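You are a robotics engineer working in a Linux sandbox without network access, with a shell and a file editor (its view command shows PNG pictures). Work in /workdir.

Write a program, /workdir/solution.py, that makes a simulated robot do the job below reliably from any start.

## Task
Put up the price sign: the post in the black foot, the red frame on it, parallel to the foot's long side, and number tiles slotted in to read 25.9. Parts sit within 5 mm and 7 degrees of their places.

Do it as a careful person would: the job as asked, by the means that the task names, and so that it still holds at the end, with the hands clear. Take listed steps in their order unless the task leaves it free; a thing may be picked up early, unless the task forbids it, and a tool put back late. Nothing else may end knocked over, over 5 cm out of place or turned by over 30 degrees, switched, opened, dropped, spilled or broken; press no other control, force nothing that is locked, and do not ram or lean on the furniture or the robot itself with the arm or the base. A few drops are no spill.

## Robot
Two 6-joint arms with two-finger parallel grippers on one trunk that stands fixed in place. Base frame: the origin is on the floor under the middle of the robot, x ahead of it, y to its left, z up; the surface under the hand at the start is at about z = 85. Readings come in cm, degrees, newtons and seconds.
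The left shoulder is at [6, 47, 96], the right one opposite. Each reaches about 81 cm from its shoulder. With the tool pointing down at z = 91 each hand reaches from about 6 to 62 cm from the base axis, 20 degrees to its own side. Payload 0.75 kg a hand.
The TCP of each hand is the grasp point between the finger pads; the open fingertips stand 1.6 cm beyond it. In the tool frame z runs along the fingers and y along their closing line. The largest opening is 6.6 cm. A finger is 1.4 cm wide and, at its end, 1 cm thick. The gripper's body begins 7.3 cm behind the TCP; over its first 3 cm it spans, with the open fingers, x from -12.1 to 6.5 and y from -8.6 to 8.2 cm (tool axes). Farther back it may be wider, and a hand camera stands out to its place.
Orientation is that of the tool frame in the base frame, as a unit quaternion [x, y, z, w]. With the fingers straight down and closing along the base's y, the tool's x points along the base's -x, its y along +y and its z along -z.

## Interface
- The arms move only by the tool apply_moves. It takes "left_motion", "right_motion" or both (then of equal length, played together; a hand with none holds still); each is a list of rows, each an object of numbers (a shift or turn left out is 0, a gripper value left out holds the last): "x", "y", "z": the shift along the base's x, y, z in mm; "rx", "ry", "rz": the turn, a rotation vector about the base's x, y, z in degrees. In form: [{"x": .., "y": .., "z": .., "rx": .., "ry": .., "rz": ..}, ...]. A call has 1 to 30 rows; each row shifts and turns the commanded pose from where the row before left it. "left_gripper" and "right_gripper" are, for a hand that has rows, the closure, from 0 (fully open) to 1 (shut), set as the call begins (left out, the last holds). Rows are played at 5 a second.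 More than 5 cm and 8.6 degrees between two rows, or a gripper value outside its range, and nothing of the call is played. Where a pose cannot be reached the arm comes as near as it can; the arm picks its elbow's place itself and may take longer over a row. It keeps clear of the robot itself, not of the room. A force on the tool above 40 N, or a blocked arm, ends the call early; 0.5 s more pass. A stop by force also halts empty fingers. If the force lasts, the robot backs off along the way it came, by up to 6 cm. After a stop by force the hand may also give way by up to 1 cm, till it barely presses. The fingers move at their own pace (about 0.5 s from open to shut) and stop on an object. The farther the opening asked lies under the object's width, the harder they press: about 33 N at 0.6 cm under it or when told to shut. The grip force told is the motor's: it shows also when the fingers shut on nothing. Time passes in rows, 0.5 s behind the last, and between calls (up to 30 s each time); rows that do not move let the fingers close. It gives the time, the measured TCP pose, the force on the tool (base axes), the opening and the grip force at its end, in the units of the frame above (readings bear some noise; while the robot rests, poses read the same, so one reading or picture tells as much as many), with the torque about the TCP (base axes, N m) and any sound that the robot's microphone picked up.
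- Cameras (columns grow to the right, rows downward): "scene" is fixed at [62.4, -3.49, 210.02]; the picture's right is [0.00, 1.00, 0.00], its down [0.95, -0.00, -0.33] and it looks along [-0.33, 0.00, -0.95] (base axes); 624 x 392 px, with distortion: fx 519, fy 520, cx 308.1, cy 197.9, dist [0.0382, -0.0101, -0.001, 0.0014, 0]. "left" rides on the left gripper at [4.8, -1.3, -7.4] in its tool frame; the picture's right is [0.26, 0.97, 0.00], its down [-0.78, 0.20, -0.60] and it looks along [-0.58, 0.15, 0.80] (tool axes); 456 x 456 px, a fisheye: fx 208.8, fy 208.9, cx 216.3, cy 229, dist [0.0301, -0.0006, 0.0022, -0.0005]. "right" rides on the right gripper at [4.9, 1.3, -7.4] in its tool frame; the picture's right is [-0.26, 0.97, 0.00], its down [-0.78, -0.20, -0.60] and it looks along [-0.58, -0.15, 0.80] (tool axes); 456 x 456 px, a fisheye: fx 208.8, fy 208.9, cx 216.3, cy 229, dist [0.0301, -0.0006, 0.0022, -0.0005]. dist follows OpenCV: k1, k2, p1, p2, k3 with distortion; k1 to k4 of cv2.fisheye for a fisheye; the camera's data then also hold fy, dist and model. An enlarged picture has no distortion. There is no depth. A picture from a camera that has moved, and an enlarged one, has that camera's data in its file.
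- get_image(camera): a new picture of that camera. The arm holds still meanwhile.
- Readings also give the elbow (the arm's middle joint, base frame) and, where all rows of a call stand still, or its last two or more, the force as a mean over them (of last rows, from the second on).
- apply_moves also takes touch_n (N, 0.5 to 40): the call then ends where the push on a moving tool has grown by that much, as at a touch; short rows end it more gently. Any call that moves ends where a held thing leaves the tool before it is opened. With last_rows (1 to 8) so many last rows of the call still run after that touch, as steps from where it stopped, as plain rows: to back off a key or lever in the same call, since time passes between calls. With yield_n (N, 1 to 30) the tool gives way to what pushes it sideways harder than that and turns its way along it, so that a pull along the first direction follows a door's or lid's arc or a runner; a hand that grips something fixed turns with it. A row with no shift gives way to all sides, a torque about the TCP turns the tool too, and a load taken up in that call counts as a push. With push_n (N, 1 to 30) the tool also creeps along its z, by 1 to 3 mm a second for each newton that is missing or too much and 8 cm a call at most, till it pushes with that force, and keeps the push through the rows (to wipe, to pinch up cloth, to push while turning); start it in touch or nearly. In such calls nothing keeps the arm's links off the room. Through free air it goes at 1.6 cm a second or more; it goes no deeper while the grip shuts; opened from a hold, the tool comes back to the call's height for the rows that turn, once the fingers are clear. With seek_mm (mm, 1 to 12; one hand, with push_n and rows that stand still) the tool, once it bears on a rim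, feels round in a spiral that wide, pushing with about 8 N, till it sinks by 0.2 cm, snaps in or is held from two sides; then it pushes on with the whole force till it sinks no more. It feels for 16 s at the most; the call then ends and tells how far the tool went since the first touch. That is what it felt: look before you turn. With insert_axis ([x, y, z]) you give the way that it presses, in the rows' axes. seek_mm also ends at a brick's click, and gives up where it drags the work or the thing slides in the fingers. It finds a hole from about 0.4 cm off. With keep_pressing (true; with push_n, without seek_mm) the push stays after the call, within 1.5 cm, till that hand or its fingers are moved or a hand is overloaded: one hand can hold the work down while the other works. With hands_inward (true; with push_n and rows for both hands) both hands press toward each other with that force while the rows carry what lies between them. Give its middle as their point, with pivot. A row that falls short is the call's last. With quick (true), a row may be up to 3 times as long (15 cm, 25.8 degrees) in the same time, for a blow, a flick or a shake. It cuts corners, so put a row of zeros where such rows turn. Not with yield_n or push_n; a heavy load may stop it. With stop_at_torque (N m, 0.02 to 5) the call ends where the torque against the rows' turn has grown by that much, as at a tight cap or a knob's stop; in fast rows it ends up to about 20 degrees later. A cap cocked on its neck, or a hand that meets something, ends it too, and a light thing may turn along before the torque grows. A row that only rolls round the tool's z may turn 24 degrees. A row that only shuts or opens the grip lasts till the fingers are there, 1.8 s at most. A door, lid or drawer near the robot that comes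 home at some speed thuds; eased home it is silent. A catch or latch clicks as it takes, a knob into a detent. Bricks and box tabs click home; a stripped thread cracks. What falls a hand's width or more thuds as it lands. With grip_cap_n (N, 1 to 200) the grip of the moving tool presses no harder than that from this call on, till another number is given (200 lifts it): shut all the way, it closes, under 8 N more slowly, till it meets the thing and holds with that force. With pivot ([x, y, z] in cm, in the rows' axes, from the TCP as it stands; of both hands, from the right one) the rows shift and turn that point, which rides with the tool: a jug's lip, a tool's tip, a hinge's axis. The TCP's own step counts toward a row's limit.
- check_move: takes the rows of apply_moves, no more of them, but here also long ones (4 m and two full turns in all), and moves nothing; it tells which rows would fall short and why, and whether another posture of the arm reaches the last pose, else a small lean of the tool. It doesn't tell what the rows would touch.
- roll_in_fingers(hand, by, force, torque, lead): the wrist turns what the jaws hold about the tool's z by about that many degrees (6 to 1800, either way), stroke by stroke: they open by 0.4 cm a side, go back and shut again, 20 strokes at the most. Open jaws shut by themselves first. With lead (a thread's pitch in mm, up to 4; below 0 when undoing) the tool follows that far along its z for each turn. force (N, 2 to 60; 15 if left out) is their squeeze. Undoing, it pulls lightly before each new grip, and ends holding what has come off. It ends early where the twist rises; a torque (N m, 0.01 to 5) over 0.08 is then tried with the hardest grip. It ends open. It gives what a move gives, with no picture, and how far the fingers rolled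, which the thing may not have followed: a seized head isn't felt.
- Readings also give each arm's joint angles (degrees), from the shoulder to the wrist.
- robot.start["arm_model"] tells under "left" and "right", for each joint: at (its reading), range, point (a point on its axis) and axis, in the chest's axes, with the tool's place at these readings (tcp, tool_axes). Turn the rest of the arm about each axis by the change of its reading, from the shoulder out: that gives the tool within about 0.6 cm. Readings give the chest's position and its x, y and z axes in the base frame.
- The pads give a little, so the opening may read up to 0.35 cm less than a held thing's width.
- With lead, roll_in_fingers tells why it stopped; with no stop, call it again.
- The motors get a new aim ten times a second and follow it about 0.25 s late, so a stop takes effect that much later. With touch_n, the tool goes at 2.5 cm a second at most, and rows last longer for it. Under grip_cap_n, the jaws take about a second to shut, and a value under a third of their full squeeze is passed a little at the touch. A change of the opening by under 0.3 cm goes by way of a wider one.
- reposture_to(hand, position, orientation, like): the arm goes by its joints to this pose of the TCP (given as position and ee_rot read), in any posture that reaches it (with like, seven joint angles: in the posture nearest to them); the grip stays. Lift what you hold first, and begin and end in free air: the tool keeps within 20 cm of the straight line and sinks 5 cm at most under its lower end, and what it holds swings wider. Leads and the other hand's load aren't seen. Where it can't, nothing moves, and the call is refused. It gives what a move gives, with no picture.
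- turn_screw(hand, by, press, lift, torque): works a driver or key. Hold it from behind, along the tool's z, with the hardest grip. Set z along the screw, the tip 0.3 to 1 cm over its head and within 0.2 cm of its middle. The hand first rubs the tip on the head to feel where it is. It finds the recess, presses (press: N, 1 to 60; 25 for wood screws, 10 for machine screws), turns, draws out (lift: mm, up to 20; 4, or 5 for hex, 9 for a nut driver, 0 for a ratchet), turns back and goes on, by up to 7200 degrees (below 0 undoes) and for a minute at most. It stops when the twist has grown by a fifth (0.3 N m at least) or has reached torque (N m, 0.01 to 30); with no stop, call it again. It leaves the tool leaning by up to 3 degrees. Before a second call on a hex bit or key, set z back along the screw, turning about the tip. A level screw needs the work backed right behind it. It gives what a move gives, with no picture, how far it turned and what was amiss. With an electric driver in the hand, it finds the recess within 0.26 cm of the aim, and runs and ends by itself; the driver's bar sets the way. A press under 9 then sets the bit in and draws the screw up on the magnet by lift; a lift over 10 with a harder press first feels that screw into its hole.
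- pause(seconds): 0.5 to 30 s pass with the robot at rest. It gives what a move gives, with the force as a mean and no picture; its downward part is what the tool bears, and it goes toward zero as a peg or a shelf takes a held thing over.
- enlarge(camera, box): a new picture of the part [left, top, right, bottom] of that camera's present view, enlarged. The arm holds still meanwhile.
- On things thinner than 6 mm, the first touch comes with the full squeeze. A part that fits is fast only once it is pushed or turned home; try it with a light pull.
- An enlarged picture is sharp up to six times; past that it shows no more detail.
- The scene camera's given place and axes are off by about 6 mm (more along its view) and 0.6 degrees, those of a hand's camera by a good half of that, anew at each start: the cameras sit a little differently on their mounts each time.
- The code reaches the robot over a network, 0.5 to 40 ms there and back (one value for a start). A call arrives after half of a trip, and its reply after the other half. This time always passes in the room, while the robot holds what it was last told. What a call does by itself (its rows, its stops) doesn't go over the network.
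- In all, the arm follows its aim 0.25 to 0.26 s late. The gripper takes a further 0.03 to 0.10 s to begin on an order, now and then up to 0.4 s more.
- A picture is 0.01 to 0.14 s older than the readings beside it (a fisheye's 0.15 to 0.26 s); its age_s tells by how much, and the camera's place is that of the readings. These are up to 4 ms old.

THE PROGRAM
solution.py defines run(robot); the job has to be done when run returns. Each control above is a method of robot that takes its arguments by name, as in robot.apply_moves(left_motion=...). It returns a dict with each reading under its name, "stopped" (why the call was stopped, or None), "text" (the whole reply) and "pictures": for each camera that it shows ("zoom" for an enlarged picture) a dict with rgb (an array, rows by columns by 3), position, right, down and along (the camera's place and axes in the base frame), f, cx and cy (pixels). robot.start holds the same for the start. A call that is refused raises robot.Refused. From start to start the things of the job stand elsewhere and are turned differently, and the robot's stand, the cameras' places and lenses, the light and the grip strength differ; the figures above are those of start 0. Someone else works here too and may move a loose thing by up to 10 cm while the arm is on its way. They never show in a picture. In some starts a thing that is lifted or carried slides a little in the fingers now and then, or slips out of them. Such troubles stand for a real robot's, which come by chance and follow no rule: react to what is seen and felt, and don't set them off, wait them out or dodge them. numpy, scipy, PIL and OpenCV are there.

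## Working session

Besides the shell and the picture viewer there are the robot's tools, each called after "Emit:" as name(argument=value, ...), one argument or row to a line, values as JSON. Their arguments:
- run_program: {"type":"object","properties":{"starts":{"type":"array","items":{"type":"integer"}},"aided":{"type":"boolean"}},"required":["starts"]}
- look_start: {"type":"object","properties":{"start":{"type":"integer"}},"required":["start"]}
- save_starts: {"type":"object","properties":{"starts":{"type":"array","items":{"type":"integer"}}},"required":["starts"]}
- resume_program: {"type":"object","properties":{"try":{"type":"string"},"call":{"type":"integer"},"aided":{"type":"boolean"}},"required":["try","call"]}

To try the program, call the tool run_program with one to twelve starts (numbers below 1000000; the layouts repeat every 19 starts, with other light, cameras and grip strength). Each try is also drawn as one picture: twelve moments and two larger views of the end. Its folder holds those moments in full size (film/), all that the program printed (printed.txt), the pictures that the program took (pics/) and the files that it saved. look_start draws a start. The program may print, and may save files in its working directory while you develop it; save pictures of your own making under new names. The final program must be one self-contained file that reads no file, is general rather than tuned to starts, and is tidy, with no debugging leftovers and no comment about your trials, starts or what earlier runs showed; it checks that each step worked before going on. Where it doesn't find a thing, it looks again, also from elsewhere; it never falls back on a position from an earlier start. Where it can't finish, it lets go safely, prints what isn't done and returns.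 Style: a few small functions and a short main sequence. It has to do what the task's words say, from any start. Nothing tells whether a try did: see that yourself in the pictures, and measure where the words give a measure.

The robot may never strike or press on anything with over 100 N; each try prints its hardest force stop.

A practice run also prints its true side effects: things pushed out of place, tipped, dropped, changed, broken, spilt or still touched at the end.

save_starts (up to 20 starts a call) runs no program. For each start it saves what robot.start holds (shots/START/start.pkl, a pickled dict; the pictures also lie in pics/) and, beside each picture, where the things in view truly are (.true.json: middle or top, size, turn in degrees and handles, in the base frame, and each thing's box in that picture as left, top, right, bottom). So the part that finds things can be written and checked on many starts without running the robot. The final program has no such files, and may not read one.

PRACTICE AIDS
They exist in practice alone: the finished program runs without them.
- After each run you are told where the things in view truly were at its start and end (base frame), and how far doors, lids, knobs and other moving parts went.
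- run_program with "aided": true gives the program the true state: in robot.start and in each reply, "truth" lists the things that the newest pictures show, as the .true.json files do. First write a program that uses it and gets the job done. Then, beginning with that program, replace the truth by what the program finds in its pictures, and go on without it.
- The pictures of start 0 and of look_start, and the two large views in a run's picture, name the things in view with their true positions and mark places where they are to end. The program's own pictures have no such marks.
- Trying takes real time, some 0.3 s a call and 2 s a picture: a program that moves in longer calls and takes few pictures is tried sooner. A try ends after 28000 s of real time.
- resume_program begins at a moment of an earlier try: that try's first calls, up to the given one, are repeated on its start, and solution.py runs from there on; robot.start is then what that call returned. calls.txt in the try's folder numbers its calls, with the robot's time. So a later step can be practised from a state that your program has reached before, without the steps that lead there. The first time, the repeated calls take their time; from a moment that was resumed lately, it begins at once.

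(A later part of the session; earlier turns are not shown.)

```bash
cd /workdir && cat src/e_find.py src/f_bench.py src/g_plan.py
```

```text
# ---------------------------------------------------------------- finding parts on the bench

CELL = 0.4
AREA = np.stack(np.meshgrid(np.arange(10, 80, CELL), np.arange(-60, 55, CELL), indexing="ij"), -1)


def from_above(picture, height):
    """The logarithmic colours of the AREA's cells, for things of that height."""
    pixels = picture.pixels(np.c_[AREA.reshape(-1, 2), np.full(AREA[..., 0].size, BENCH + height)])
    return picture.shades(pixels.reshape(AREA.shape))


def bare_patch(picture, corners):
    """The least and the greatest x and y between which the bench is bare round the parts' corners."""
    low, high, shades = corners[:, :2].min(axis=0), corners[:, :2].max(axis=0), from_above(picture, 0)
    warmth, light, among = shades[..., 0] - shades[..., 2], shades.sum(axis=2), (AREA > low) & (AREA < high)
    bright = among.all(axis=2) & (light > np.median(light[among.all(axis=2)]))
    covered = np.abs(warmth - np.median(warmth[bright])) > 0.13
    for axis, places in enumerate((AREA[:, 0, 0], AREA[0, :, 1])):
        blocked = places[np.average(covered, axis=1 - axis, weights=among[..., 1 - axis]) > 0.25]
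        low[axis] = max(blocked[blocked < low[axis] - 1.5], default=low[axis])
        high[axis] = min(blocked[blocked > high[axis] + 3 * axis], default=high[axis])
    return low, high


def likeness(shades, colour):
    """How much logarithmic colours look red, yellow, grey or black beside those of the bench, 0 to 1."""
    light = shades.sum(axis=-1)
    red, green, blue = np.moveaxis(shades - np.median(shades[light > np.median(light)], axis=0), -1, 0)
    if np.allclose(colour, RED):
        return np.clip((red - green - 0.2) / 0.4, 0, 1)
    if np.allclose(colour, YELLOW):
        return np.clip((2.5 * green - 1.5 * red - blue) / 0.6, 0, 1)
    if np.allclose(colour, PLAIN):
        return np.clip((blue - red) / 0.3, 0, 1)
    return np.clip((blue - 2 * red - 0.3) / 0.6, 0, 1) * (red - green < 0.2)


def likely_pose(picture, root, bodies, rest, bare):
    """The best place on the bench for root in that resting pose, by its colour and those of the bodies on it."""
    layers = []
    for shape, middle in {FOOT: 1.0, FRAME: 3.5, TILE: 5.0, POST: 1.6}.items():
        corners = np.array([apply(rest @ inverse(root.world) @ body.world, shape.corners)
                            for body in bodies if body.shape is shape])
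        if len(corners) and (shape is not POST or root.shape is POST):
            height = min(corners[..., 2].min() + middle, corners[..., 2].max())
            layer = likeness(from_above(picture, height), shape.colour)
            layers.append((cv2.GaussianBlur(layer, (0, 0), 0.8), corners))
    yaws = np.arange(0, 360, 4)
    scores = np.zeros((len(yaws), *AREA.shape[:2]))
    for score, yaw in zip(scores, yaws):
        for layer, corners in layers:
            inside = np.zeros((81, 81), np.uint8)
            for outline in np.rint(apply(turn(z=yaw), corners)[..., 1::-1] / CELL + 40).astype(np.int32):
                cv2.fillConvexPoly(inside, cv2.convexHull(outline), 1)
            ring = (cv2.distanceTransform(1 - inside, cv2.DIST_L2, 3) < 2 / CELL) & (inside == 0)
            score += cv2.filter2D(layer, -1, inside / inside.sum() - ring / ring.sum())
    if bare:
        scores -= 0.3 * ((AREA < bare[0]) | (AREA > bare[1])).any(axis=2)
    turned, row, column = np.unravel_index(scores.argmax(), scores.shape)
    return shift(*AREA[row, column], BENCH) @ turn(z=yaws[turned]) @ rest


PRICE = "259"
DIGITS = {"2": "00 3c 7e 66 66 66 0e 0c 1c 38 30 70 7e 7e",  # rows of eight dots
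          "5": "00 7e 7e 60 60 7e 6e 06 06 66 66 7e 7e 3c",
          "9": "00 3c 7e 66 66 66 76 7e 36 06 66 76 7e 3c"}


def front_patch(picture, body, x, y, z, size):
    """The logarithmic colours on a rectangle of a body's front, as seen from the front."""
    xs, zs = np.meshgrid(np.linspace(*x, size[0]), np.linspace(*z[::-1], size[1]))
    pixels = picture.pixels(apply(body.world, np.c_[xs.ravel(), np.full(xs.size, y), zs.ravel()]))
    return picture.shades(pixels.reshape(*xs.shape, 2))


def resemblance(picture, tile, digit):
    """How well the front of a tile matches a digit, up to 1."""
    dots = np.unpackbits(np.frombuffer(bytes.fromhex(DIGITS[digit]), np.uint8)).reshape(-1, 8)
    pattern = cv2.resize(dots.astype(np.float32), (25, 42))
    ink = -front_patch(picture, tile, (-1.5, 1.5), -0.2, (1.8, 6.5), (31, 48))[..., :2].mean(axis=2)
    return cv2.matchTemplate(ink, pattern, cv2.TM_CCOEFF_NORMED).max()


def shows_yen(picture, frame):
    """Whether the yellow currency sign is seen at one of the frame's ends."""
    red, green, blue = np.moveaxis(front_patch(picture, frame, (-8.4, 8.4), 0, (3.4, 7.2), (120, 28)), -1, 0)
    yellow = (green - blue > 0.45) & (red - green < 0.45)
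    return max(yellow[:, :20].mean(), yellow[:, -20:].mean()) > 0.08


# ---------------------------------------------------------------- what is known of the bench, and looking at it

SLIP = [0.6, 0.015, 0.6, 0.6, 4, 0.5]  # how far a held part may have moved in the fingers
GREAT_SLIP = [1.2, 0.015, 1.2, 0.6, 20, 0.5]  # the same, after a knock
PLAY = {POST: [0, 0, 0, 1.1, 1.1, 0], FRAME: [0, 0, 0, 1, 1, 2.5]}  # how far a part may lean in its seat
STRAY = [0.7, 0.3, 0.7, 4, 4, 4]  # how far a fallen part may be from lying flat where it was seen
NOWHERE = Body("nowhere", pose=shift(z=-1e3))  # carries a part that is lost


class Bench:
    """The arms and the parts, as far as they are known.

    bare is the free patch of the bench, digits are the price's tiles, facing is the frame's turn on the foot,
    and errand holds the seats that the part in hand may go to and the one that it came from.
    """

    def __init__(self, robot):
        self.arms, self.scene = [Arm(robot, "left"), Arm(robot, "right")], Camera(robot, "scene")
        self.foot, self.frame, self.holder = Body("foot", FOOT), Body("frame", FRAME), Body("holder", HOLDER)
        self.post = Body("post", POST, self.holder, shift(*POST_POCKET, 0.6))
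        self.tiles = [Body("tile", TILE, self.holder, shift(x, y, 0.6)) for x, y in POCKETS]
        self.parts = [self.foot, self.frame, self.holder, self.post, *self.tiles]
        self.bodies = self.parts + self.arms[0].bodies + self.arms[1].bodies
        self.bare, self.digits, self.facing, self.errand, self.setbacks = None, [], 0, None, 0
        self.scene.home, self.random = self.scene.pose, np.random.default_rng(0)

    def on(self, *bases):
        return [part for part in self.parts if part.rides_on(bases)]

    def in_place(self, part):
        return part.root is self.foot and part.home is not None

    def loose(self, base):
        """The play of the parts on a base; the post stands upright till it bears the frame."""
        if lies(base):
            return {base: STRAY}
        return {part: PLAY[part.shape] for part in (self.post, self.frame) if self.post.root is self.frame.root is base}

    def whims(self, size):
        """Random extra costs, so that after a setback other ways are tried."""
        return self.random.uniform(0, 0.1 * self.setbacks, size)

    def other(self, arm):
        return self.arms[arm is self.arms[0]]


def calibrate(arm):
    """Find how the hand's camera sits, by the open fingers before two backgrounds."""
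    camera, tips = arm.camera, apply(arm.hand.world, [[0.3, -4, 0], [0.3, 4, 0]])
    pictures = [camera.first, camera.whole(), camera.zoom(around(tips, 1.8))]
    brightest = np.maximum(pictures[0].rgb, pictures[1].rgb)
    outlines = Picture({**camera.first.data, "rgb": np.maximum(brightest, 0.3 * np.percentile(brightest, 90))}, camera)
    best_fit([outlines], arm.fingers, {camera: [0.3, 0.3, 0.3, 0.35, 0.35, 0.35]}, arm.fingers)
    fit(pictures, arm.fingers, {camera: [0.1, 0.1, 0.1, 0.2, 0.2, 0.2]}, search=False)


def park(arm):
    goal = shift(25, arm.shoulder[1, 3], 115) @ tool(0, 0)
    if misfit(arm.hand.world, goal) > 4:
        arm.travel(goal)


def find(bench, whole, root):
    """Find a part, with what it carries, on the bench in a camera's picture; tell whether it is there."""
    bodies, before, heading, found = bench.on(root), poses_of([root, bench.scene]), root.pose[:3, 0], []
    rests = [LYING[root.shape]] if bench.bare and root.shape in LYING else []
    for rest in rests + [np.eye(4)] * (root is not bench.post):
        restore(before)
        root.pose = likely_pose(whole, root, bodies, rest, bench.bare)
        if bench.bare and root.pose[:3, 0] @ heading < 0:
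            root.pose = turned_round(root)
        close = whole.camera.zoom(corners_of(bodies, 4.5))
        free = {root: STRAY if lies(root) else [1, 1, 0, 0, 0, 4], bench.scene: [0, 0, 1.5, 0, 0, 0]}
        share = best_fit([close], bodies, free, bench.bodies)
        if root is bench.frame and lies(root):
            tell_sides(close, root)
        for root.pose in [root.pose] if bench.bare else [root.pose, turned_round(root)]:
            found.append(((share + agreement([close], [root], bench.bodies)) / 2, poses_of(free)))
    return keep_best([*found, (0.45, before)]) > 0.45


def search(bench, root):
    """Look for a part from one hand after the other, held over the bench."""
    others = [part for part in bench.parts if part.root in bench.parts and part.root is not root]
    for arm in bench.arms:
        arm.travel(shift(27, arm.shoulder[1, 3] / 3, 113) @ tool(0, 20))
        arm.rest()
        whole = arm.camera.whole()
        best_fit([whole], others, {arm.hand: arm.doubt()}, bench.bodies)
        found = find(bench, whole, root)
        park(arm)
        if found:
            return
    raise Trouble(f"the {root.name} is not found")


def tell_sides(picture, frame):
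    """Tell which way round the frame lies, by its inner edges and by the currency sign."""
    found, ends = [], (np.eye(4), shift(z=7.7) @ turn(y=180))
    for frame.pose in [pose @ end for pose in (frame.pose, turned_round(frame)) for end in ends]:
        best_fit([picture], [frame], {frame: STRAY}, [], tries=3)
        face_is_right = shows_yen(picture, frame) == (frame.pose[2, 1] < 0)
        found.append((agreement([picture], [frame], inner=True) + face_is_right, poses_of([frame])))
    keep_best(found)


def turned_round(part):
    """The pose in which a part, or the holder's set of tiles, covers the same ground end for end."""
    return part.pose @ shift(x=3.8 * (part.shape is HOLDER)) @ turn(z=180)


def survey(bench):
    """With the arms aside, find everything that stands on the bench."""
    for arm in sorted(bench.arms, key=lambda arm: bool(arm.held)):
        park(arm)
    whole = bench.scene.whole()
    for part in [part for part in bench.parts if part.parent is None and not find(bench, whole, part)]:
        search(bench, part)
    bench.bare = bench.bare or bare_patch(whole, corners_of(bench.parts))


def locate(bench, arm, base):
    """Correct the arm's hand by a whole picture of the base and what lies round it."""
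    picture, free = arm.camera.whole(), {arm.hand: arm.doubt(), **bench.loose(base)}
    expected = poses_of(free)
    fit([picture], [part for part in bench.parts if part.root in bench.parts], free, bench.bodies)
    if best_fit([picture], bench.on(base), free, bench.bodies) < 0.5:
        restore(expected)
        raise Trouble(f"the {base.name} is not where it was")
    return picture


def look(bench, arm, base, focus):
    """Locate the hand, then refine it by a close picture of the focus, which is returned."""
    arm.rest()
    pictures = [locate(bench, arm, base), arm.camera.zoom(focus)]
    fit(pictures, bench.on(base), {arm.hand: arm.doubt(), **bench.loose(base)}, bench.bodies, search=False)
    return pictures[-1]


def look_at_load(bench, arm, seat):
    """Find with both hands' cameras how the held part lies to its seat."""
    watcher, part, base = bench.other(arm), arm.held, bench.on(seat.root)
    arm.rest()
    pictures = [locate(bench, watcher, seat.root), arm.camera.whole()]
    hand, grip = {arm.hand: arm.doubt()}, {arm.grip: SLIP}
    expected, found = poses_of([arm.hand, arm.grip]), []
    for steps in ([(pictures, [*base, part, *arm.fingers], hand)],
                  [(pictures, [*base, *arm.fingers], hand), (pictures, [part], grip)],
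                  [(pictures[1:], [part], grip), (pictures, [*base, part, *arm.fingers], hand)]):
        restore(expected)
        for step in steps:
            fit(*step, bench.bodies)
        fit(pictures, [*base, part], hand | grip, bench.bodies, search=False)
        found.append((min(agreement(pictures, bodies, bench.bodies) for bodies in (base, [part])), poses_of(expected)))
        if found[-1][0] > 0.75:
            break
    keep_best(found)
    focus = np.vstack([around(apply(seat.world, [0, 0, seat.depth]), 3.5), corners_of([part], 0.5)])
    pictures += [watcher.camera.zoom(focus), arm.camera.zoom(focus)]
    free = hand | grip | {watcher.hand: watcher.doubt()} | bench.loose(seat.root)
    fit(pictures, [*base, part], free, bench.bodies, search=False)
    for slip, judges, needed in ((SLIP, pictures[2:3], 0.85), (GREAT_SLIP, pictures, 0.7)):
        if agreement(judges, [part], bench.bodies) < needed:
            best_fit(pictures, [part], {arm.grip: slip}, bench.bodies, tries=8)
            arm.grip.home = in_plane(arm.grip.pose)
            fit(pictures, [*base, part], free, bench.bodies, search=False)


def in_plane(pose):
    """What is left of a pose in the hand once it is confined to the plane between the pads."""
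    return from_vector(to_vector(pose) * [1, 0, 1, 0, 1, 0])


# ---------------------------------------------------------------- choosing grasps, viewpoints and the foot's place

def pinches(spots, tilts):
    """Hand poses, in a part's axes, whose pads meet at the spots (x, z, heading)."""
    return np.array([shift(x, 0, z) @ tool(heading, tilt) @ shift(-0.3, 0, -0.9)
                     for x, z, heading in spots for tilt in tilts])


def pinches_from_above(shape, spots):
    """Hand poses for a part that lies on either face, at spots (x, z, heading) in the axes of its resting pose."""
    poses = inverse(LYING[shape]) @ pinches(spots, range(-20, 55, 10))
    return np.vstack([poses, turn(z=180) @ poses])


SIDES = (0, 90, 180, 270)
EASY, TOO_HARD = 0.3, 1.3
WIDTHS = {FOOT: (2.7, 2.7, 0), POST: (1.6, 1.6, 0), FRAME: (0, 1.15, 3), TILE: (0, 0.4, 0)}  # gripped along x, y, z
GRASPS = {FOOT: pinches([(0, 2.8, heading) for heading in SIDES], range(0, 50, 5)),
          POST: pinches([(0, 9.6, heading) for heading in SIDES], range(20, 65, 5)),
          FRAME: pinches([(x, 6.3, heading) for x in (-7.1, -1.1, 3.66, 8.2) for heading in (0, 180)], range(0, 75, 5)),
          TILE: pinches([(-0.6, 5.7, 0), (0.6, 5.7, 180)], range(10, 55, 5))}
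RESCUES = {POST: pinches_from_above(POST, [(4, 0.9, 0), (4, 0.9, 180)]),
           FRAME: pinches_from_above(FRAME, [(x, 2.5, heading) for x in (-3.3, 3.3) for heading in (0, 180)])}


def width_of(part, grasp):
    return np.abs(grasp[:3, 1]) @ WIDTHS[part.shape]


class Seat(Body):
    """Where a part belongs; it goes in by depth if it is lined up within slack."""

    def __init__(self, parent, pose, depth=0.0, slack=0.3):
        super().__init__("seat", None, parent, pose)
        self.depth, self.slack = depth, slack

    def above(self, height):
        return shift(z=height) @ self.world @ shift(z=self.depth)

    def take(self, part):
        part.parent, part.pose, part.home = self.parent, self.pose, self.pose if self.parent else None


def seats_of(bench, part):
    """The seats that would do for a part: the post fits four ways round."""
    if part is bench.post:
        return [Seat(bench.foot, shift(z=1.2) @ turn(z=side), 2.6, 0.2) for side in SIDES]
    if part is bench.frame:
        return [Seat(bench.post, turn(z=bench.facing - yaw_of(bench.post.pose)) @ shift(z=8.65), 2.35, 0.1)]
    return [Seat(bench.frame, shift(SLOTS[bench.digits.index(part)], 0, 3), 4.7, 0.1)]


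def next_part(bench):
    """The post, the frame, then the tiles from the far end, so that the hand need not reach over one."""
    def nearness(tile):
        arm = min(bench.arms, key=lambda arm: np.linalg.norm((arm.shoulder - bench.holder.world)[:3, 3]))
        return -np.linalg.norm((arm.shoulder - seats_of(bench, tile)[0].world)[:3, 3])

    order = [bench.post, bench.frame, *sorted(bench.digits, key=nearness)]
    return next((part for part in order if not bench.in_place(part)), None)


def hand_at(pose, opening):
    palm = Body("hand", PALM, pose=pose)
    return [palm] + [Body("finger", FINGER, palm, finger) for finger in finger_poses(opening)]


def fits(bench, part, pose, grasp):
    """Whether there is room for a hand that holds the part at that pose."""
    palm, *fingers = hand_at(pose @ grasp, width_of(part, grasp) + 1.5)
    others = [other for other in bench.parts if not other.rides_on([part])]
    x, _, z = corners_of([palm]).T
    return ((z > BENCH + np.clip(7 + x - bench.bare[1][0], 2.5, 10)).all()
            and all(gap_between(palm, other) > 0.35 for other in [Body("part", part.shape, pose=pose), *others])
            and all(gap_between(finger, other) > 0.05 for finger in fingers for other in others))


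def efforts(bench, part, grasps, seat):
    """For each arm and grasp, how hard it is to take the part up and to bring it to the seat."""
    stations = np.array([part.world, shift(z=4) @ part.world, seat.world, seat.above(2)])
    poses = stations[:, None] @ grasps
    downward = -poses[..., 2, 2]
    price = 0.003 * np.abs(np.degrees(np.arccos(downward[0].clip(-1, 1))) - 30) + 0.015 * np.abs(grasps[:, 0, 3])
    strains = np.array([arm.strain(poses.reshape(-1, 4, 4)).reshape(downward.shape).max(axis=0) for arm in bench.arms])
    return np.where(downward.min(axis=0) > -0.1, strains ** 4 + price, np.inf)


def choose_grasp(bench, part, seats, limit=1.2 * TOO_HARD):
    """The easiest way to bring a part to a seat with room for the hand: its effort, arm, grasp and seat."""
    grasps = (RESCUES if lies(part) else GRASPS)[part.shape]
    if lies(part):
        grasps = grasps[grasps[:, 1, 2] * part.world[2, 1] < 0]
    table = np.array([efforts(bench, part, grasps, seat) for seat in seats])
    order = np.argsort(table + bench.whims(table.shape), axis=None)
    for seat, arm, grasp in zip(*np.unravel_index(order[table.flat[order] <= limit], table.shape)):
        if all(fits(bench, part, pose, grasps[grasp]) for pose in (part.world, seats[seat].world)):
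            return table[seat, arm, grasp], bench.arms[arm], grasps[grasp], seats[seat]
    raise Trouble(f"no hand can bring the {part.name} to its place")


def between(start, end, share):
    """A pose on the way from one place on the bench to another."""
    return shift(*(share * (end - start)[:3, 3])) @ start @ turn(z=share * yaw_of(inverse(start) @ end))


def has_room(bench, part, place):
    """Whether the part can stand at the place; the foot, which is too heavy to lift, has to slide there."""
    way = [between(part.pose, place, share) for share in (0.25, 0.5, 0.75) if part is bench.foot] + [place]
    return all(gap_between(Body("ghost", part.shape, pose=pose), other) > (0.8 if part is bench.foot else 2.5)
               for pose in way for other in bench.parts if other.parent is None and other is not part)


def moves_of(bench, part, distances, angles):
    """Moves of a part to places nearby on the bare bench, each with a price, the cheapest first."""
    start, moves = part.root.pose, [(0.0, [])]
    here = shift(*start[:3, 3])
    for distance, angle in itertools.product(distances, sorted({*angles, *np.negative(angles)})):
        long_drag = part is bench.foot and (distance > 4 or abs(angle) > 26)
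        price = 0.45 + distance / 70 + abs(angle) / 600 + 0.5 * long_drag
        for heading in range(0, 360, 30) if distance else [0]:
            place = here @ turn(z=heading) @ shift(x=distance) @ turn(z=angle - heading) @ inverse(here) @ start
            corners = apply(place, part.shape.corners)[:, :2]
            overhang = max((bench.bare[0] - corners).max(), 0.0)
            if overhang < 2 and (corners < bench.bare[1] - 1.5).all():
                moves.append((price + 0.3 * overhang, [(part, place)]))
    return sorted(moves, key=lambda option: option[0])


def rehearse(bench, moves, limit, given=None):
    """The greatest effort in building the sign after some moves on the bench; the given part is taken to be no work.

    A fallen frame may go on the post the wrong way round for the tiles, at a price: it can be turned afterwards.
    """
    before, worst, fallen = poses_of(bench.parts), EASY, lies(bench.frame)
    try:
        if given:
            given.pose = NOWHERE.pose
        for part, place in moves:
            if not has_room(bench, part, place):
                return np.inf
            effort, _, _, seat = choose_grasp(bench, part, [Seat(None, place)], limit)
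            worst = max(worst, effort)
            seat.take(part)
        while part := next_part(bench):
            seats = seats_of(bench, part)
            effort, _, _, seat = (0, None, None, seats[0]) if part is given else choose_grasp(bench, part, seats, limit)
            worst = max(worst, effort)
            seat.take(part)
        return worst
    except Trouble:
        return max(worst, limit) + 1 if fallen and bench.in_place(bench.frame) else np.inf
    finally:
        restore(before)


def plan_sign(bench):
    """Choose the sign's facing, and the moves of frame and foot on the bench after which the arms reach best."""
    foot, frame = bench.foot, bench.frame
    foot_moves = moves_of(bench, foot, () if bench.post.root is foot else (0, 4, 8, 12), (0, 13, 26, 45, 65, 85))
    frame_moves = moves_of(bench, frame, (0, 12) if frame.root is frame else (13, 19), range(0, 181, 30))
    least, best = 4.0, None
    for (price, foot_move), bench.facing in itertools.product(foot_moves, (0, 180)):
        bound = price + EASY < least and rehearse(bench, foot_move, min(least - price, TOO_HARD), given=frame)
        for extra, frame_move in frame_moves if bound else ():
            if price + extra + bound >= least:
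                break
            cost = price + extra + rehearse(bench, frame_move + foot_move, min(least - price - extra, TOO_HARD))
            if cost < least:
                least, best = cost, (bench.facing, frame_move + foot_move)
    if best is None:
        raise Trouble("the arms cannot reach the sign")
    bench.facing, moves = best
    return moves


def can_go(bench, arm, goal):
    """Whether the open hand is clear of everything at the goal, and of the other hand on the way there."""
    def keeps_off(pose, bodies, margin):
        return all(gap_between(a, b) > margin for a in hand_at(pose, FULL_OPENING) for b in bodies)

    other = bench.other(arm)
    return (corners_of(hand_at(goal, FULL_OPENING))[:, 2].min() > BENCH + 12
            and keeps_off(goal, bench.parts + other.bodies, 4)
            and all(keeps_off(arm.pose_at(joints, arm.errors), other.bodies + bench.on(other.grip), 2.5)
                    for joints in arm.route(goal)[::-1]))


def go_and_see(bench, arms, point, headings, tilts):
    """Bring a hand to look at the point, about along one of the headings."""
    options = []
    for heading, aside, tilt, distance in itertools.product(headings, range(-60, 61, 10), tilts, (16, 21, 26)):
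        pose = shift(*point) @ tool(heading + aside, tilt) @ shift(z=-distance)
        cost = (aside / 50) ** 2 + distance / 30 + 3 * bench.whims(None)
        options += [(cost + max(arm.strain(pose), 0.5) ** 2, arm, pose) for arm in arms]
    for _, arm, pose in sorted(options, key=lambda option: option[0]):
        if can_go(bench, arm, pose):
            arm.set_opening(FULL_OPENING)
            arm.travel(pose)
            return arm
    raise Trouble("there is no place to look from")
```

```bash
cd /workdir && cat hooks.py && ls runs/038_start126 runs/038_start126/film && sed -n 1,200p runs/038_start126/printed.txt | cut -c1-260 | head -90
```

```text
# ======== development hooks
import pickle, io, time as _time
RESUME = None
DROP = None
BLIND = False
np.set_printoptions(precision=2, suppress=True, linewidth=200, floatmode='fixed')
_log = open('log.txt', 'w')
_state = dict(n=0, truth={}, calls=0, t=0, reply=None, pics=0, replies=[], robot=None)
_SHAPES = dict(NOWHERE=NOWHERE, FOOT=FOOT, POST=POST, FRAME=FRAME, TILE=TILE, HOLDER=HOLDER, FINGER=FINGER, PALM=PALM, Body=Body, Seat=Seat, Camera=Camera, Arm=Arm, Bench=Bench, Picture=Picture)
def _p(*a): print(f"[{_state['calls']} {_state['t']:.0f}s]", *a, file=_log, flush=True)
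def _dumps(obj):
    class P(pickle.Pickler):
        def persistent_id(s, o):
            if isinstance(o, _Robot): return 'robot'
            if isinstance(o, np.ndarray) and o.ndim == 3 and o.shape[0] > 100: return ('rgb', o.shape)
            return next((k for k, v in _SHAPES.items() if v is o), None)
    f = io.BytesIO(); P(f).dump(obj); return f.getvalue()
def _loads(data, robot):
    class U(pickle.Unpickler):
        def persistent_load(s, k): return robot if k == 'robot' else np.zeros(k[1], np.uint8) if k[0] == 'rgb' else _SHAPES[k]
    return U(io.BytesIO(data)).load()
_USUAL = ('left joints allow', 'right joints allow', 't:', 'left_', 'right_', 'chest', 'It is shown', 'Picture', 'picture')
class _Robot:
    def __init__(s, r): s.r = r; s.start = r.start; s.Refused = r.Refused
    def __getattr__(s, name):
        def call(**k):
            reply = getattr(s.r, name)(**k); _state['calls'] += 1; _state['t'] = reply.get('t', _state['t'])
            if 'left_force' in reply: _state['reply'] = reply
            for t in reply.get('truth') or []: _state['truth'][t['name']] = t
            pic = name in ('get_image', 'enlarge'); _state['pics'] += pic
            _state['replies'].append(({k: v for k, v in reply.items() if k not in ('pictures', 'text', 'truth')}, _state['pics'] if pic else None))
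            odd = [l for l in reply.get('text', '').split('\n') if l.strip() and not l.startswith(_USUAL)]
            if reply.get('stopped') or (odd and not pic and _state.setdefault('odd', {}).setdefault(odd[0][:12], []).__len__() < 3):
                _p('TEXT', reply.get('stopped'), [l[:200] for l in odd]); odd and _state.setdefault('odd', {}).setdefault(odd[0][:12], []).append(1)
            return reply
        return call
_NAMES = {'foot': 'sign foot', 'post': 'sign post', 'frame': 'price frame', 'holder': 'tile holder'}
def _tname(bench, b):
    return _NAMES.get(b.name) or 'number %s tile' % ['eight', 'one', 'two', 'five', 'four', 'nine'][bench.tiles.index(b)]
def _true_rel(bench, a, b):
    T = _state['truth']; ta, tb = T.get(_tname(bench, a)), T.get(_tname(bench, b))
    if not ta or not tb: return ''
    mid = lambda x: apply(x.world, [0, 0, x.shape.corners[:, 2].max() / 2])
    d = (np.array(ta['centre']) - tb['centre']) - (mid(a) - mid(b))
    return f"true-est {d @ b.world[:3, :3]} yaw {wrap(ta['yaw'] - tb['yaw'] - yaw_of(a.world) + yaw_of(b.world) + 45) % 90 - 45:.0f} tilts {ta.get('tilt')} {tb.get('tilt')}"
_fit, _pics = fit, []
def fit(pictures, *a, **k):
    _pics[:] = pictures; return _fit(pictures, *a, **k)
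def _ag(bodies, bench): return '/'.join('%.0f' % (100 * agreement([p], bodies, bench.bodies)) for p in _pics)
def _watch(name, report):
    inner = globals()[name]
    def outer(*a):
        before, n = _dumps(a), len(_state['replies'])
        try: return inner(*a)
        finally:
            _state['n'] += 1
            pickle.dump((name, before, _state['replies'][n:], _dumps(a), dict(_state['truth'])), open('s%03d.pkl' % _state['n'], 'wb'))
            _p('s%03d' % _state['n'], *report(*a))
    globals()[name] = outer
_watch('look', lambda bench, arm, base, focus: ('look', arm.side, base.name, to_vector(arm.hand.pose), _ag(bench.on(base), bench)))
_watch('look_at_load', lambda bench, arm, seat: ('load', arm.held.name, 'off', to_vector(inverse(seat.world @ shift(z=seat.depth)) @ arm.held.world), 'grip', to_vector(arm.grip.pose), _ag(bench.on(seat.root), bench), _ag([arm.held], bench), _true_rel(bench, arm.held, seat.parent)))
_best = best_fit
def best_fit(*a, **k):
    _state['share'] = r = _best(*a, **k); return r
_seated = is_seated
def is_seated(bench, w, part):
    r = _seated(bench, w, part); _p('  seated', part.name, r, 'share %.2f' % _state['share'], 'height %.2f' % (part.pose - part.home)[2, 3], _true_rel(bench, part, part.root)); return r
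_watch('find', lambda bench, whole, root: ('find', root.name, whole.camera.name, apply(root.world, root.shape.corners.mean(axis=0)), 'x', root.world[:3, 0], 'z', root.world[:3, 2], _ag([root], bench), *[_state['truth'].get(_tname(bench, root), {}).get(k) for k in ('centre', 'yaw', 'tilt')]))
_find = find
def find(bench, whole, root):
    blind = ['foot', 'frame', 'holder'][int(abs(bench.scene.home[0, 3]) * 100) % 3]
    if BLIND and whole.camera is bench.scene and root.name == blind: return False
    return _find(bench, whole, root)
_deliver = deliver
def deliver(bench, arm, seat):
    part = arm.held
    _state.setdefault('spot', bench.frame.world if bench.frame.parent is None else bench.errand[1].world)
    if DROP and part.name in DROP and not _state.get('dropped' + part.name):
        _state['dropped' + part.name] = True
        rnd = np.random.default_rng(int(abs(arm.robot.start['left_position'][0]) * 1000 + abs(arm.robot.start['right_position'][1]) * 100))
        if part.name == 'frame':
            w = part.world; sign = rnd.choice([-1, 1]); mid = shift(z=4)
            arm.follow([hand_for(arm, shift(z=-3 * s) @ w @ mid @ turn(x=sign * 35 * s) @ inverse(mid)) for s in np.linspace(0, 1, 12)])
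        elif 'free' in DROP:
            arm.travel(shift(*(_state['spot'] - part.world)[:2, 3] + [0, 0], 0) @ arm.hand.world)
            w = part.world; sign = rnd.choice([-1, 1]); mid = shift(z=4)
            arm.follow([hand_for(arm, shift(z=-6.5 * s) @ w @ mid @ turn(x=-25 * s) @ inverse(mid)) for s in np.linspace(0, 1, 12)])
        _p('DROP', part.name); arm.set_opening(4); arm.rest(); arm.set_opening(0)
        raise Trouble('dropped on purpose')
    return _deliver(bench, arm, seat)
_watch('calibrate', lambda arm: ('mount', arm.side, arm.camera.pose[:3, 3], ['%.2f' % agreement([p], arm.fingers) for p in _pics]))
_lift = Arm.lift
def _lifted(s, height, stride=0.5):
    _lift(s, height, stride)
    if height < 0 and s.held: _state.setdefault('steps', []).append((s.held.world, _state['reply'][s.side + '_force'][2]))
Arm.lift = _lifted
_press = press_home
def press_home(arm, seat):
    _state['steps'] = [(arm.held.world, _state['reply'][arm.side + '_force'][2])]
    try: return _press(arm, seat)
    finally: _p('  press', ' '.join('(%.2f %.2f %.2f|%.0f)' % (*(inverse(seat.world) @ w)[:3, 3], f) for w, f in _state['steps']))
_plan = plan_sign
def plan_sign(bench):
    t = _time.process_time(); moves = _plan(bench)
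    _p('PLAN', bench.facing, [(p.name, (pl - p.world)[:2, 3].round().tolist(), round(wrap(yaw_of(pl) - yaw_of(p.world)))) for p, pl in moves], '%.0fs' % (_time.process_time() - t)); return moves
_see = go_and_see
def go_and_see(bench, arms, point, headings, tilts):
    arm = _see(bench, arms, point, headings, tilts); w = arm.hand.world
    _p('  see', arm.side, 'aside %.0f tilt %.0f dist %.0f strain %.2f' % (min(abs(wrap(bearing(w[:3, 1]) - 90 - h)) for h in headings), np.degrees(np.arccos(-w[2, 2])), np.linalg.norm(w[:3, 3] - point), arm.strain(w)))
    return arm
_pick = take_hold
def take_hold(bench, arm, part, g):
    _p('GRASP', part.name, arm.side, 'x %.1f' % apply(g, [0.3, 0, 0.9])[0], 'heading %.0f tilt %.0f' % (bearing(g[:3, :3] @ [-0.3, 0, 1]), np.degrees(np.arccos(-g[2, 2]))), 'lies' * bool(lies(part)), 'strain %.2f' % arm.strain(part.world @ g))
    _pick(bench, arm, part, g); _p('  held', arm.opening, to_vector(arm.grip.pose))
_transfer = transfer
def transfer(bench, *a):
    open('r%03d.pkl' % _state['calls'], 'wb').write(_dumps(bench)); return _transfer(bench, *a)
_down = Arm.come_down
def _come_down(s, goal, *a, **k):
    n = _state['calls']; _down(s, goal, *a, **k)
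    if _state['calls'] - n > 4: _p('  down', s.side, 'calls', _state['calls'] - n, (s.hand.world - goal)[:3, 3], '%.2f' % misfit(s.hand.world, goal))
Arm.come_down = _come_down
_init = Trouble.__init__
def _trouble(s, text):
    _init(s, text)
    if 'no hand can' not in text: _p('TROUBLE', text)
Trouble.__init__ = _trouble
_run, _Bench = run, Bench
def run(robot):
    global Bench
    robot = _Robot(robot)
    if RESUME: Bench = lambda robot: _loads(open(RESUME, 'rb').read(), robot)
    try: _run(robot)
    except Trouble as e: print('TROUBLE', e)
    _p('END cpu %.0f' % _time.process_time())
runs/038_start126:
calls.txt
film
film.png
log.txt
pics
printed.txt
r034.pkl
r075.pkl
s001.pkl
s002.pkl
s003.pkl
s004.pkl
s005.pkl
s006.pkl
s007.pkl
s008.pkl
s009.pkl
s010.pkl
s011.pkl
s012.pkl
s013.pkl
s014.pkl
s015.pkl
s016.pkl
s017.pkl
s018.pkl
s019.pkl
s020.pkl
s021.pkl
s022.pkl
s023.pkl
s024.pkl
s025.pkl
s026.pkl
s027.pkl
s028.pkl
s029.pkl
s030.pkl
s031.pkl
s032.pkl
s033.pkl
s034.pkl
s035.pkl
s036.pkl
s037.pkl
s038.pkl
s039.pkl
s040.pkl
s041.pkl
s042.pkl
s043.pkl
s044.pkl
s045.pkl
s046.pkl
s047.pkl
s048.pkl
s049.pkl
solution.py

runs/038_start126/film:
00_0s.png
01_37s.png
02_61s.png
03_100s.png
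04_132s.png
05_188s.png
06_240s.png
07_329s.png
08_378s.png
09_504s.png
10_570s.png
11_635s.png
Setback: the right arm stopped: stopped in row 8 (right hand): the held thing left the tool; the commanded pose is now the measured one
Setback: the frame is not found
Setback: the frame is not found
Setback: the frame is not found
Setback: the frame is not found
Setback: the frame is not found
Giving up: too many setbacks
Not done: the frame is not in its place
Not done: the tile 2 is not in its place
Not done: the tile 5 is not in its place
Not done: the tile 9 is not in its place
```

```bash
cd /workdir && sed -n 1,70p runs/038_start126/log.txt | cut -c1-240; sed -n 75,135p runs/038_start126/calls.txt | cut -c1-200; ls runs/038_start126/pics | tr '\n' ' '
```

```text
[4 8s] s001 find foot scene [42.69 -8.27 87.08] x [0.19 0.98 0.00] z [0.00 0.00 1.00] 100 [41.6, -8.3, 86.9] -101.0 0
[5 8s] s002 find frame scene [46.16  6.27 90.58] x [-1.00 -0.01  0.00] z [0.00 0.00 1.00] 97 [45.9, 6.0, 88.8] -179.0 0
[6 8s] s003 find holder scene [ 53.94 -36.00  86.36] x [-0.10 -0.99  0.00] z [0.00 0.00 1.00] 89 [53.1, -35.9, 86.2] -96.0 0
[8 23s]   see left aside 0 tilt 29 dist 15 strain 0.27
[10 23s] s004 mount left [ 4.75 -1.24 -7.09] ['1.00', '1.00', '1.00']
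[13 24s] s005 look left foot [-0.15  1.48  0.76  2.05 -0.92 -1.48] 77/71
[16 37s]   see right aside 0 tilt 30 dist 17 strain 0.00
[18 37s] s006 mount right [ 4.78  1.17 -7.22] ['1.00', '0.98', '0.91']
[21 38s] s007 look right foot [-0.70 -0.47  0.75  1.59 -0.57 -2.61] 77/88
[24 49s]   see left aside 1 tilt 35 dist 17 strain 0.11
[27 50s] s008 look left frame [-0.29 -0.16 -0.73  1.72 -0.19 -0.20] 82/100
[30 61s]   see right aside 0 tilt 35 dist 17 strain 0.00
[33 62s] s009 look right holder [ 0.06  0.20 -0.07 -0.06  1.16  0.24] 81/92
[34 68s] PLAN 180 [] 0s
[34 68s] GRASP post right x 0.0 heading 90 tilt 30  strain 0.00
[39 75s] s010 look right holder [0.06 0.09 0.05 0.04 0.44 0.08] 82/88
[43 82s] s011 look right holder [-0.06  0.08 -0.04  0.07  0.56  0.04] 89/89
[45 90s]   held 1.51 [ 0.00  0.00 -0.09  0.00  0.15  0.00]
[50 108s]   see left aside 1 tilt 50 dist 21 strain 0.57
[55 109s] s012 load post off [-0.13 -0.55  2.78  0.39  2.15  0.68] grip [ 0.06 -0.01 -0.06 -0.16 -0.58 -0.13] 90/100/57/99 90/88/87/96 true-est [ 0.10 -0.02 -0.17] yaw 0 tilts 2 0
[62 117s] s013 load post off [ 0.18  0.13  1.03 -0.79  0.05 -0.38] grip [ 0.01 -0.01  0.02 -0.24 -0.22 -0.05] 100/98/96/97 87/84/83/94 true-est [-0.07  0.01 -0.13] yaw 0 tilts 1 0
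[69 136s]   press (-0.14 0.11 3.09|3) (-0.01 0.16 2.05|3) (-0.04 0.14 0.89|4) (-0.05 0.17 0.10|7) (-0.02 0.28 0.09|8)
[74 141s] s014 look left foot [-0.16  0.45  0.07 -0.88  0.59 -0.10] 95/98
[74 141s]   seated post True share 0.95 height 0.00 true-est [0.00 0.00 0.00] yaw 0 tilts 0 0
[75 148s] PLAN 180 [] 0s
[75 148s] GRASP frame right x 8.2 heading 180 tilt 70  strain 0.48
[81 159s] s015 look right frame [ 0.11 -0.26 -0.35 -0.11 -0.29  0.10] 93/92
[85 165s] s016 look right frame [-0.04 -0.17 -0.17 -0.10  0.35  0.16] 98/98
[87 171s]   held 1.06 [ 0.08  0.00 -0.05  0.00  0.51  0.00]
[92 195s]   see left aside 11 tilt 49 dist 16 strain 0.43
[97 196s] s017 load frame off [ 1.09 -0.18  1.42  0.68 -5.89  1.22] grip [ 1.69  0.00  0.47  0.86  7.09 -1.08] 85/100/96/0 61/33/42/20 true-est [ 0.16 -0.03 -0.15] yaw -0 tilts 11 0
[106 222s] s018 load frame off [ 0.19 -0.05  0.78 -0.73 -2.65 -0.76] grip [ 1.63  0.00  0.37  1.19  9.74 -0.43] 94/55/96/100 59/36/53/20 true-est [0.10 0.03 0.07] yaw 1 tilts 9 0
[113 245s] s019 load frame off [ 0.26 -0.14  1.21  0.09 -1.08 -0.12] grip [ 1.47  0.01  0.14  1.21 10.38 -0.34] 88/35/93/96 57/34/52/22 true-est [ 0.08 -0.03 -0.16] yaw 1 tilts 9 0
[118 276s] TEXT stopped in row 8 (right hand): the held thing left the tool; the commanded pose is now the measured one ['stopped in row 8 (right hand): the held thing left the tool; the commanded pose is now the measured one']
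[118 276s] TROUBLE the right arm stopped: stopped in row 8 (right hand): the held thing left the tool; the commanded pose is now the measured one
[118 276s]   press (-0.00 -0.01 2.81|3) (-0.19 0.14 2.17|5) (-0.13 -0.04 1.04|5)
[124 292s] TEXT None ['heard: thud']
[126 292s] s020 find foot scene [42.70 -8.27 87.08] x [0.19 0.98 0.00] z [0.00 0.00 1.00] 96 [41.6, -8.3, 86.9] -101.0 0
[127 292s] s021 find holder scene [ 53.89 -35.55  86.36] x [-0.10 -0.99  0.00] z [0.00 0.00 1.00] 100 [53.0, -35.9, 86.2] -95.0 0
[129 304s]   see right aside 1 tilt 40 dist 16 strain 0.43
[131 305s] TROUBLE the foot is not where it was
[131 305s] s022 look right foot [0.00 0.00 0.00 0.00 0.00 0.00] 38
[131 305s]   seated frame False share 0.43 height 0.00 true-est [-50.31  28.87 -97.50] yaw -11 tilts 90 0
[135 311s] s023 find frame scene [46.16  6.27 90.58] x [-1.00 -0.01  0.00] z [0.00 0.00 1.00] 0 [3.8, -52.3, 1.2] 68.0 90
[140 323s] s024 find frame left [46.16  6.27 90.58] x [-1.00 -0.01  0.00] z [0.00 0.00 1.00] 2 [3.8, -52.3, 1.2] 68.0 90
[146 340s] s025 find frame right [46.16  6.27 90.58] x [-1.00 -0.01  0.00] z [0.00 0.00 1.00] 0 [3.8, -52.3, 1.2] 68.0 90
[147 353s] TROUBLE the frame is not found
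[153 357s] s026 find foot scene [42.70 -8.27 87.08] x [0.19 0.98 0.00] z [0.00 0.00 1.00] 96 [41.6, -8.3, 86.9] -101.0 0
[154 357s] s027 find holder scene [ 53.90 -35.59  86.36] x [-0.10 -0.99  0.00] z [0.00 0.00 1.00] 99 [53.0, -35.9, 86.2] -95.0 0
[156 370s]   see right aside 0 tilt 51 dist 21 strain 0.40
[158 371s] TROUBLE the foot is not where it was
[158 371s] s028 look right foot [0.00 0.00 0.00 0.00 0.00 0.00] 25
[158 371s]   seated frame False share 0.36 height 0.00 true-est [-50.32  28.86 -97.50] yaw -11 tilts 90 0
[162 378s] s029 find frame scene [46.16  6.27 90.58] x [-1.00 -0.01  0.00] z [0.00 0.00 1.00] 0 [3.8, -52.3, 1.2] 68.0 90
[167 391s] s030 find frame left [46.16  6.27 90.58] x [-1.00 -0.01  0.00] z [0.00 0.00 1.00] 1 [3.8, -52.3, 1.2] 68.0 90
[173 410s] s031 find frame right [46.16  6.27 90.58] x [-1.00 -0.01  0.00] z [0.00 0.00 1.00] 0 [3.8, -52.3, 1.2] 68.0 90
[174 426s] TROUBLE the frame is not found
[180 431s] s032 find foot scene [42.70 -8.27 87.08] x [0.19 0.98 0.00] z [0.00 0.00 1.00] 96 [41.6, -8.3, 86.9] -101.0 0
[181 431s] s033 find holder scene [ 53.90 -35.56  86.36] x [-0.10 -0.99  0.00] z [0.00 0.00 1.00] 99 [53.0, -35.9, 86.2] -95.0 0
[183 445s]   see right aside 10 tilt 50 dist 21 strain 0.42
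[185 446s] TROUBLE the foot is not where it was
[185 446s] s034 look right foot [0.00 0.00 0.00 0.00 0.00 0.00] 27
[185 446s]   seated frame False share 0.33 height 0.00 true-est [-50.31  28.87 -97.50] yaw -11 tilts 90 0
[189 453s] s035 find frame scene [46.16  6.27 90.58] x [-1.00 -0.01  0.00] z [0.00 0.00 1.00] 0 [3.8, -52.3, 1.2] 68.0 90
[194 466s] s036 find frame left [46.16  6.27 90.58] x [-1.00 -0.01  0.00] z [0.00 0.00 1.00] 1 [3.8, -52.3, 1.2] 68.0 90
[200 484s] s037 find frame right [46.16  6.27 90.58] x [-1.00 -0.01  0.00] z [0.00 0.00 1.00] 0 [3.8, -52.3, 1.2] 68.0 90
[201 500s] TROUBLE the frame is not found
[207 504s] s038 find foot scene [42.70 -8.27 87.08] x [0.19 0.98 0.00] z [0.00 0.00 1.00] 96 [41.6, -8.3, 86.9] -101.0 0
[208 504s] s039 find holder scene [ 53.90 -35.58  86.36] x [-0.10 -0.99  0.00] z [0.00 0.00 1.00] 100 [53.0, -35.9, 86.2] -95.0 0
[210 515s]   see right aside 20 tilt 50 dist 16 strain 0.04
75 148.3 s apply_moves
76 149.6 s apply_moves
77 156.3 s apply_moves
78 157.8 s apply_moves
79 158.8 s pause
80 158.9 s get_image
81 159.2 s enlarge
82 164.2 s apply_moves
83 165.2 s pause
84 165.3 s get_image
85 165.6 s enlarge
86 170.1 s apply_moves
87 171.4 s apply_moves
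88 175.6 s apply_moves
89 182.2 s apply_moves
90 188.2 s apply_moves
91 189.5 s apply_moves
92 194.7 s apply_moves
93 195.7 s pause
94 195.8 s get_image
95 196.4 s get_image
96 198.2 s enlarge
97 198.2 s enlarge
98 211.0 s apply_moves
99 215.0 s apply_moves
100 216.7 s apply_moves
101 220.7 s apply_moves
102 221.7 s pause
103 221.8 s get_image
104 222.4 s get_image
105 224.1 s enlarge
106 224.2 s enlarge
107 240.0 s apply_moves
108 244.0 s apply_moves
109 245.0 s pause
110 245.1 s get_image
111 245.9 s get_image
112 248.3 s enlarge
113 248.4 s enlarge
114 265.2 s apply_moves
115 269.1 s apply_moves
116 271.3 s apply_moves
117 273.4 s apply_moves
118 275.6 s apply_moves
119 276.7 s pause
120 277.8 s apply_moves
121 278.9 s pause
122 280.2 s apply_moves
123 285.4 s apply_moves
124 292.1 s apply_moves
125 292.1 s get_image
126 293.4 s enlarge
127 295.7 s enlarge
128 298.7 s apply_moves
129 303.6 s apply_moves
130 304.6 s pause
131 304.6 s get_image
132 310.9 s apply_moves
133 310.9 s get_image
134 312.1 s enlarge
135 316.2 s enlarge
000_left.json 000_left.png 000_right.json 000_right.png 000_scene.json 000_scene.png 004_scene.json 004_scene.png 005_zoom.json 005_zoom.png 006_zoom.json 006_zoom.png 007_zoom.json 007_zoom.png 012_left.json 012_left.png 013_zoom.json 013_zoom.png 015_left.json 015_left.png 016_zoom.json 016_zoom.png 021_right.json 021_right.png 023_zoom.json 023_zoom.png 025_right.json 025_right.png 026_zoom.json 026_zoom.png 033_left.json 033_left.png 034_zoom.json 034_zoom.png 041_right.json 041_right.png 042_zoom.json 042_zoom.png 049_right.json 049_right.png 050_zoom.json 050_zoom.png 054_right.json 054_right.png 055_zoom.json 055_zoom.png 068_left.json 068_left.png 069_right.json 069_right.png 070_zoom.json 070_zoom.png 071_zoom.json 071_zoom.png 076_left.json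 076_left.png 077_right.json 077_right.png 078_zoom.json 078_zoom.png 079_zoom.json 079_zoom.png 093_left.json 093_left.png 094_zoom.json 094_zoom.png 102_right.json 102_right.png 103_zoom.json 103_zoom.png 107_right.json 107_right.png 108_zoom.json 108_zoom.png 119_left.json 119_left.png 120_right.json 120_right.png 121_zoom.json 121_zoom.png 123_zoom.json 123_zoom.png 130_left.json 130_left.png 131_right.json 131_right.png 133_zoom.json 133_zoom.png 134_zoom.json 134_zoom.png 139_left.json 139_left.png 140_right.json 140_right.png 141_zoom.json 141_zoom.png 142_zoom.json 142_zoom.png 156_scene.json 156_scene.png 157_zoom.json 157_zoom.png 158_zoom.json 158_zoom.png 162_right.json 162_right.png 165_scene.json 165_scene.png 166_zoom.json 166_zoom.png 167_zoom.json 167_zoom.png 170_left.json 170_left.png 171_zoom.json 171_zoom.png 172_zoom.json 172_zoom.png 177_right.json 177_right.png 178_zoom.json 178_zoom.png 179_zoom.json 179_zoom.png 186_scene.json 186_scene.png 187_zoom.json 187_zoom.png 188_zoom.json 188_zoom.png 192_right.json 192_right.png 195_scene.json 195_scene.png 196_zoom.json 196_zoom.png 197_zoom.json 197_zoom.png 200_left.json 200_left.png 201_zoom.json 201_zoom.png 202_zoom.json 202_zoom.png 207_right.json 207_right.png 208_zoom.json 208_zoom.png 209_zoom.json 209_zoom.png 216_scene.json 216_scene.png 217_zoom.json 217_zoom.png 218_zoom.json 218_zoom.png 222_right.json 222_right.png 224_scene.json 224_scene.png 225_zoom.json 225_zoom.png 226_zoom.json 226_zoom.png 229_left.json 229_left.png 230_zoom.json 230_zoom.png 231_zoom.json 231_zoom.png 236_right.json 236_right.png 237_zoom.json 237_zoom.png 238_zoom.json 238_zoom.png 244_scene.json 244_scene.png 245_zoom.json 245_zoom.png 246_zoom.json 246_zoom.png 250_right.json 250_right.png 252_scene.json 252_scene.png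 253_zoom.json 253_zoom.png 254_zoom.json 254_zoom.png 257_left.json 257_left.png 258_zoom.json 258_zoom.png 259_zoom.json 259_zoom.png 264_right.json 264_right.png 265_zoom.json 265_zoom.png 266_zoom.json 266_zoom.png 272_scene.json 272_scene.png 273_zoom.json 273_zoom.png 274_zoom.json 274_zoom.png 278_right.json 278_right.png 280_scene.json 280_scene.png 281_zoom.json 281_zoom.png 282_zoom.json 282_zoom.png 285_left.json 285_left.png 286_zoom.json 286_zoom.png 287_zoom.json 287_zoom.png 291_right.json 291_right.png 292_zoom.json 292_zoom.png 294_zoom.json 294_zoom.png 
```

View /workdir/runs/038_start126/film.png

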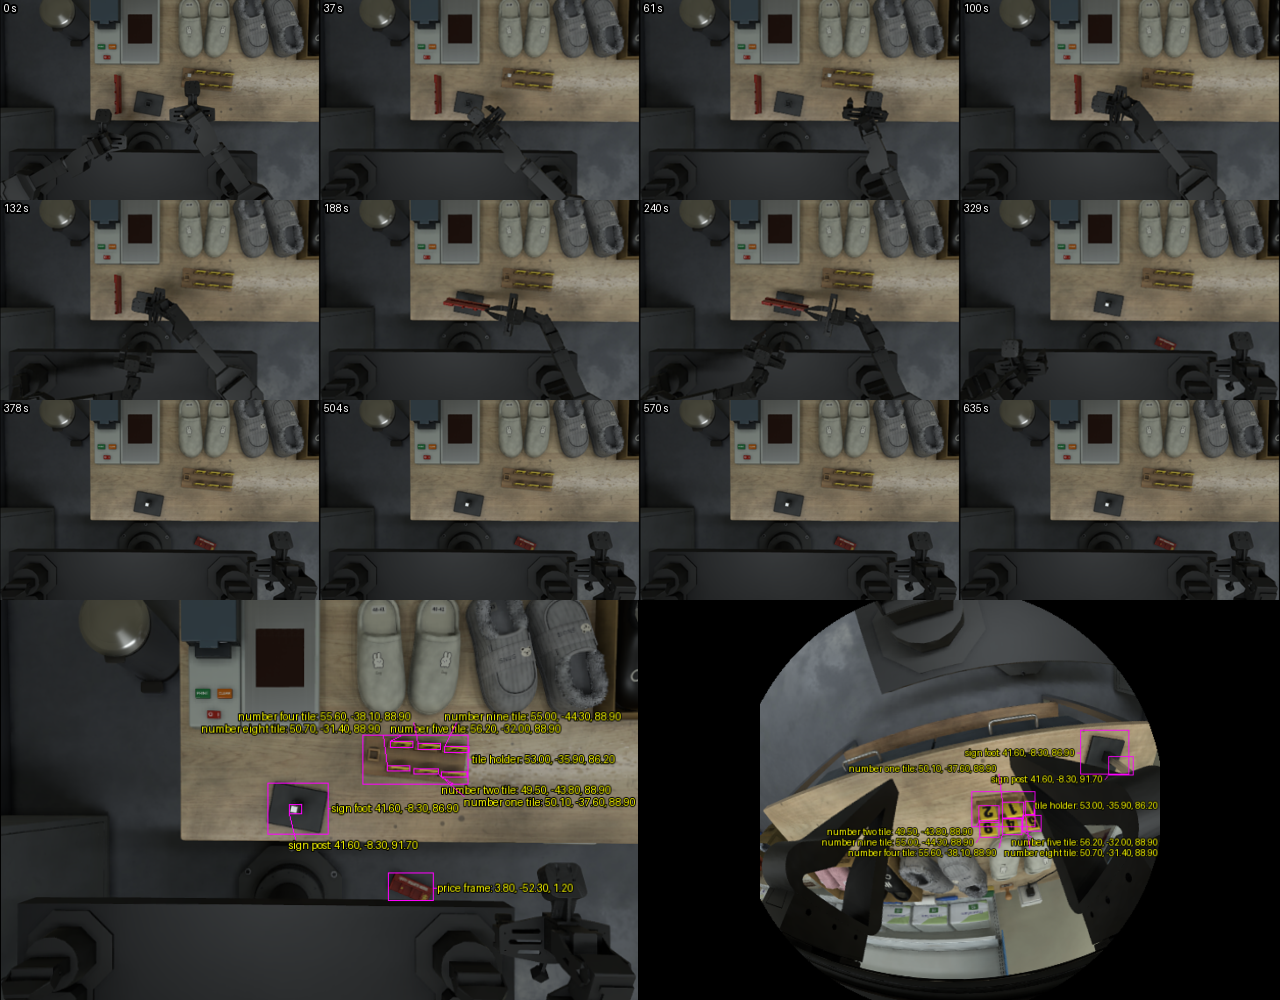

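```bash
cd /workdir && cat mont.py; python - <<'E'
from PIL import Image
d='runs/038_start126/pics/'
names=['108_zoom','119_left','121_zoom','123_zoom','139_left','140_right','141_zoom','142_zoom']
im=Image.new('RGB',(4*400,2*400))
for i,n in enumerate(names):
    a=Image.open(d+n+'.png').convert('RGB'); a.thumbnail((400,400)); 
    if a.width<400 and a.height<400: a=a.resize((400,int(400*a.height/a.width)))
    im.paste(a,((i%4)*400,(i//4)*400))
im.save('tmp/m126.jpg')
E
```

```text
import sys,cv2,numpy as np
def mont(files,out,cols=3,scale=1.0):
    ims=[cv2.imread(f) if isinstance(f,str) else f for f in files]
    if scale!=1: ims=[cv2.resize(i,None,fx=scale,fy=scale,interpolation=cv2.INTER_CUBIC) for i in ims]
    h=max(i.shape[0] for i in ims); w=max(i.shape[1] for i in ims)
    rows=(len(ims)+cols-1)//cols
    M=np.zeros((rows*h,cols*w,3),np.uint8)
    for k,i in enumerate(ims):
        y,x=k//cols*h,k%cols*w
        M[y:y+i.shape[0],x:x+i.shape[1]]=i
        if isinstance(files[k],str): cv2.putText(M,files[k].split('/')[-1][:-4],(x+3,y+14),0,0.45,(0,255,255),1)
    cv2.imwrite(out,M)
if __name__=='__main__':
    mont(sys.argv[4:],sys.argv[1],int(sys.argv[2]),float(sys.argv[3]))
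```

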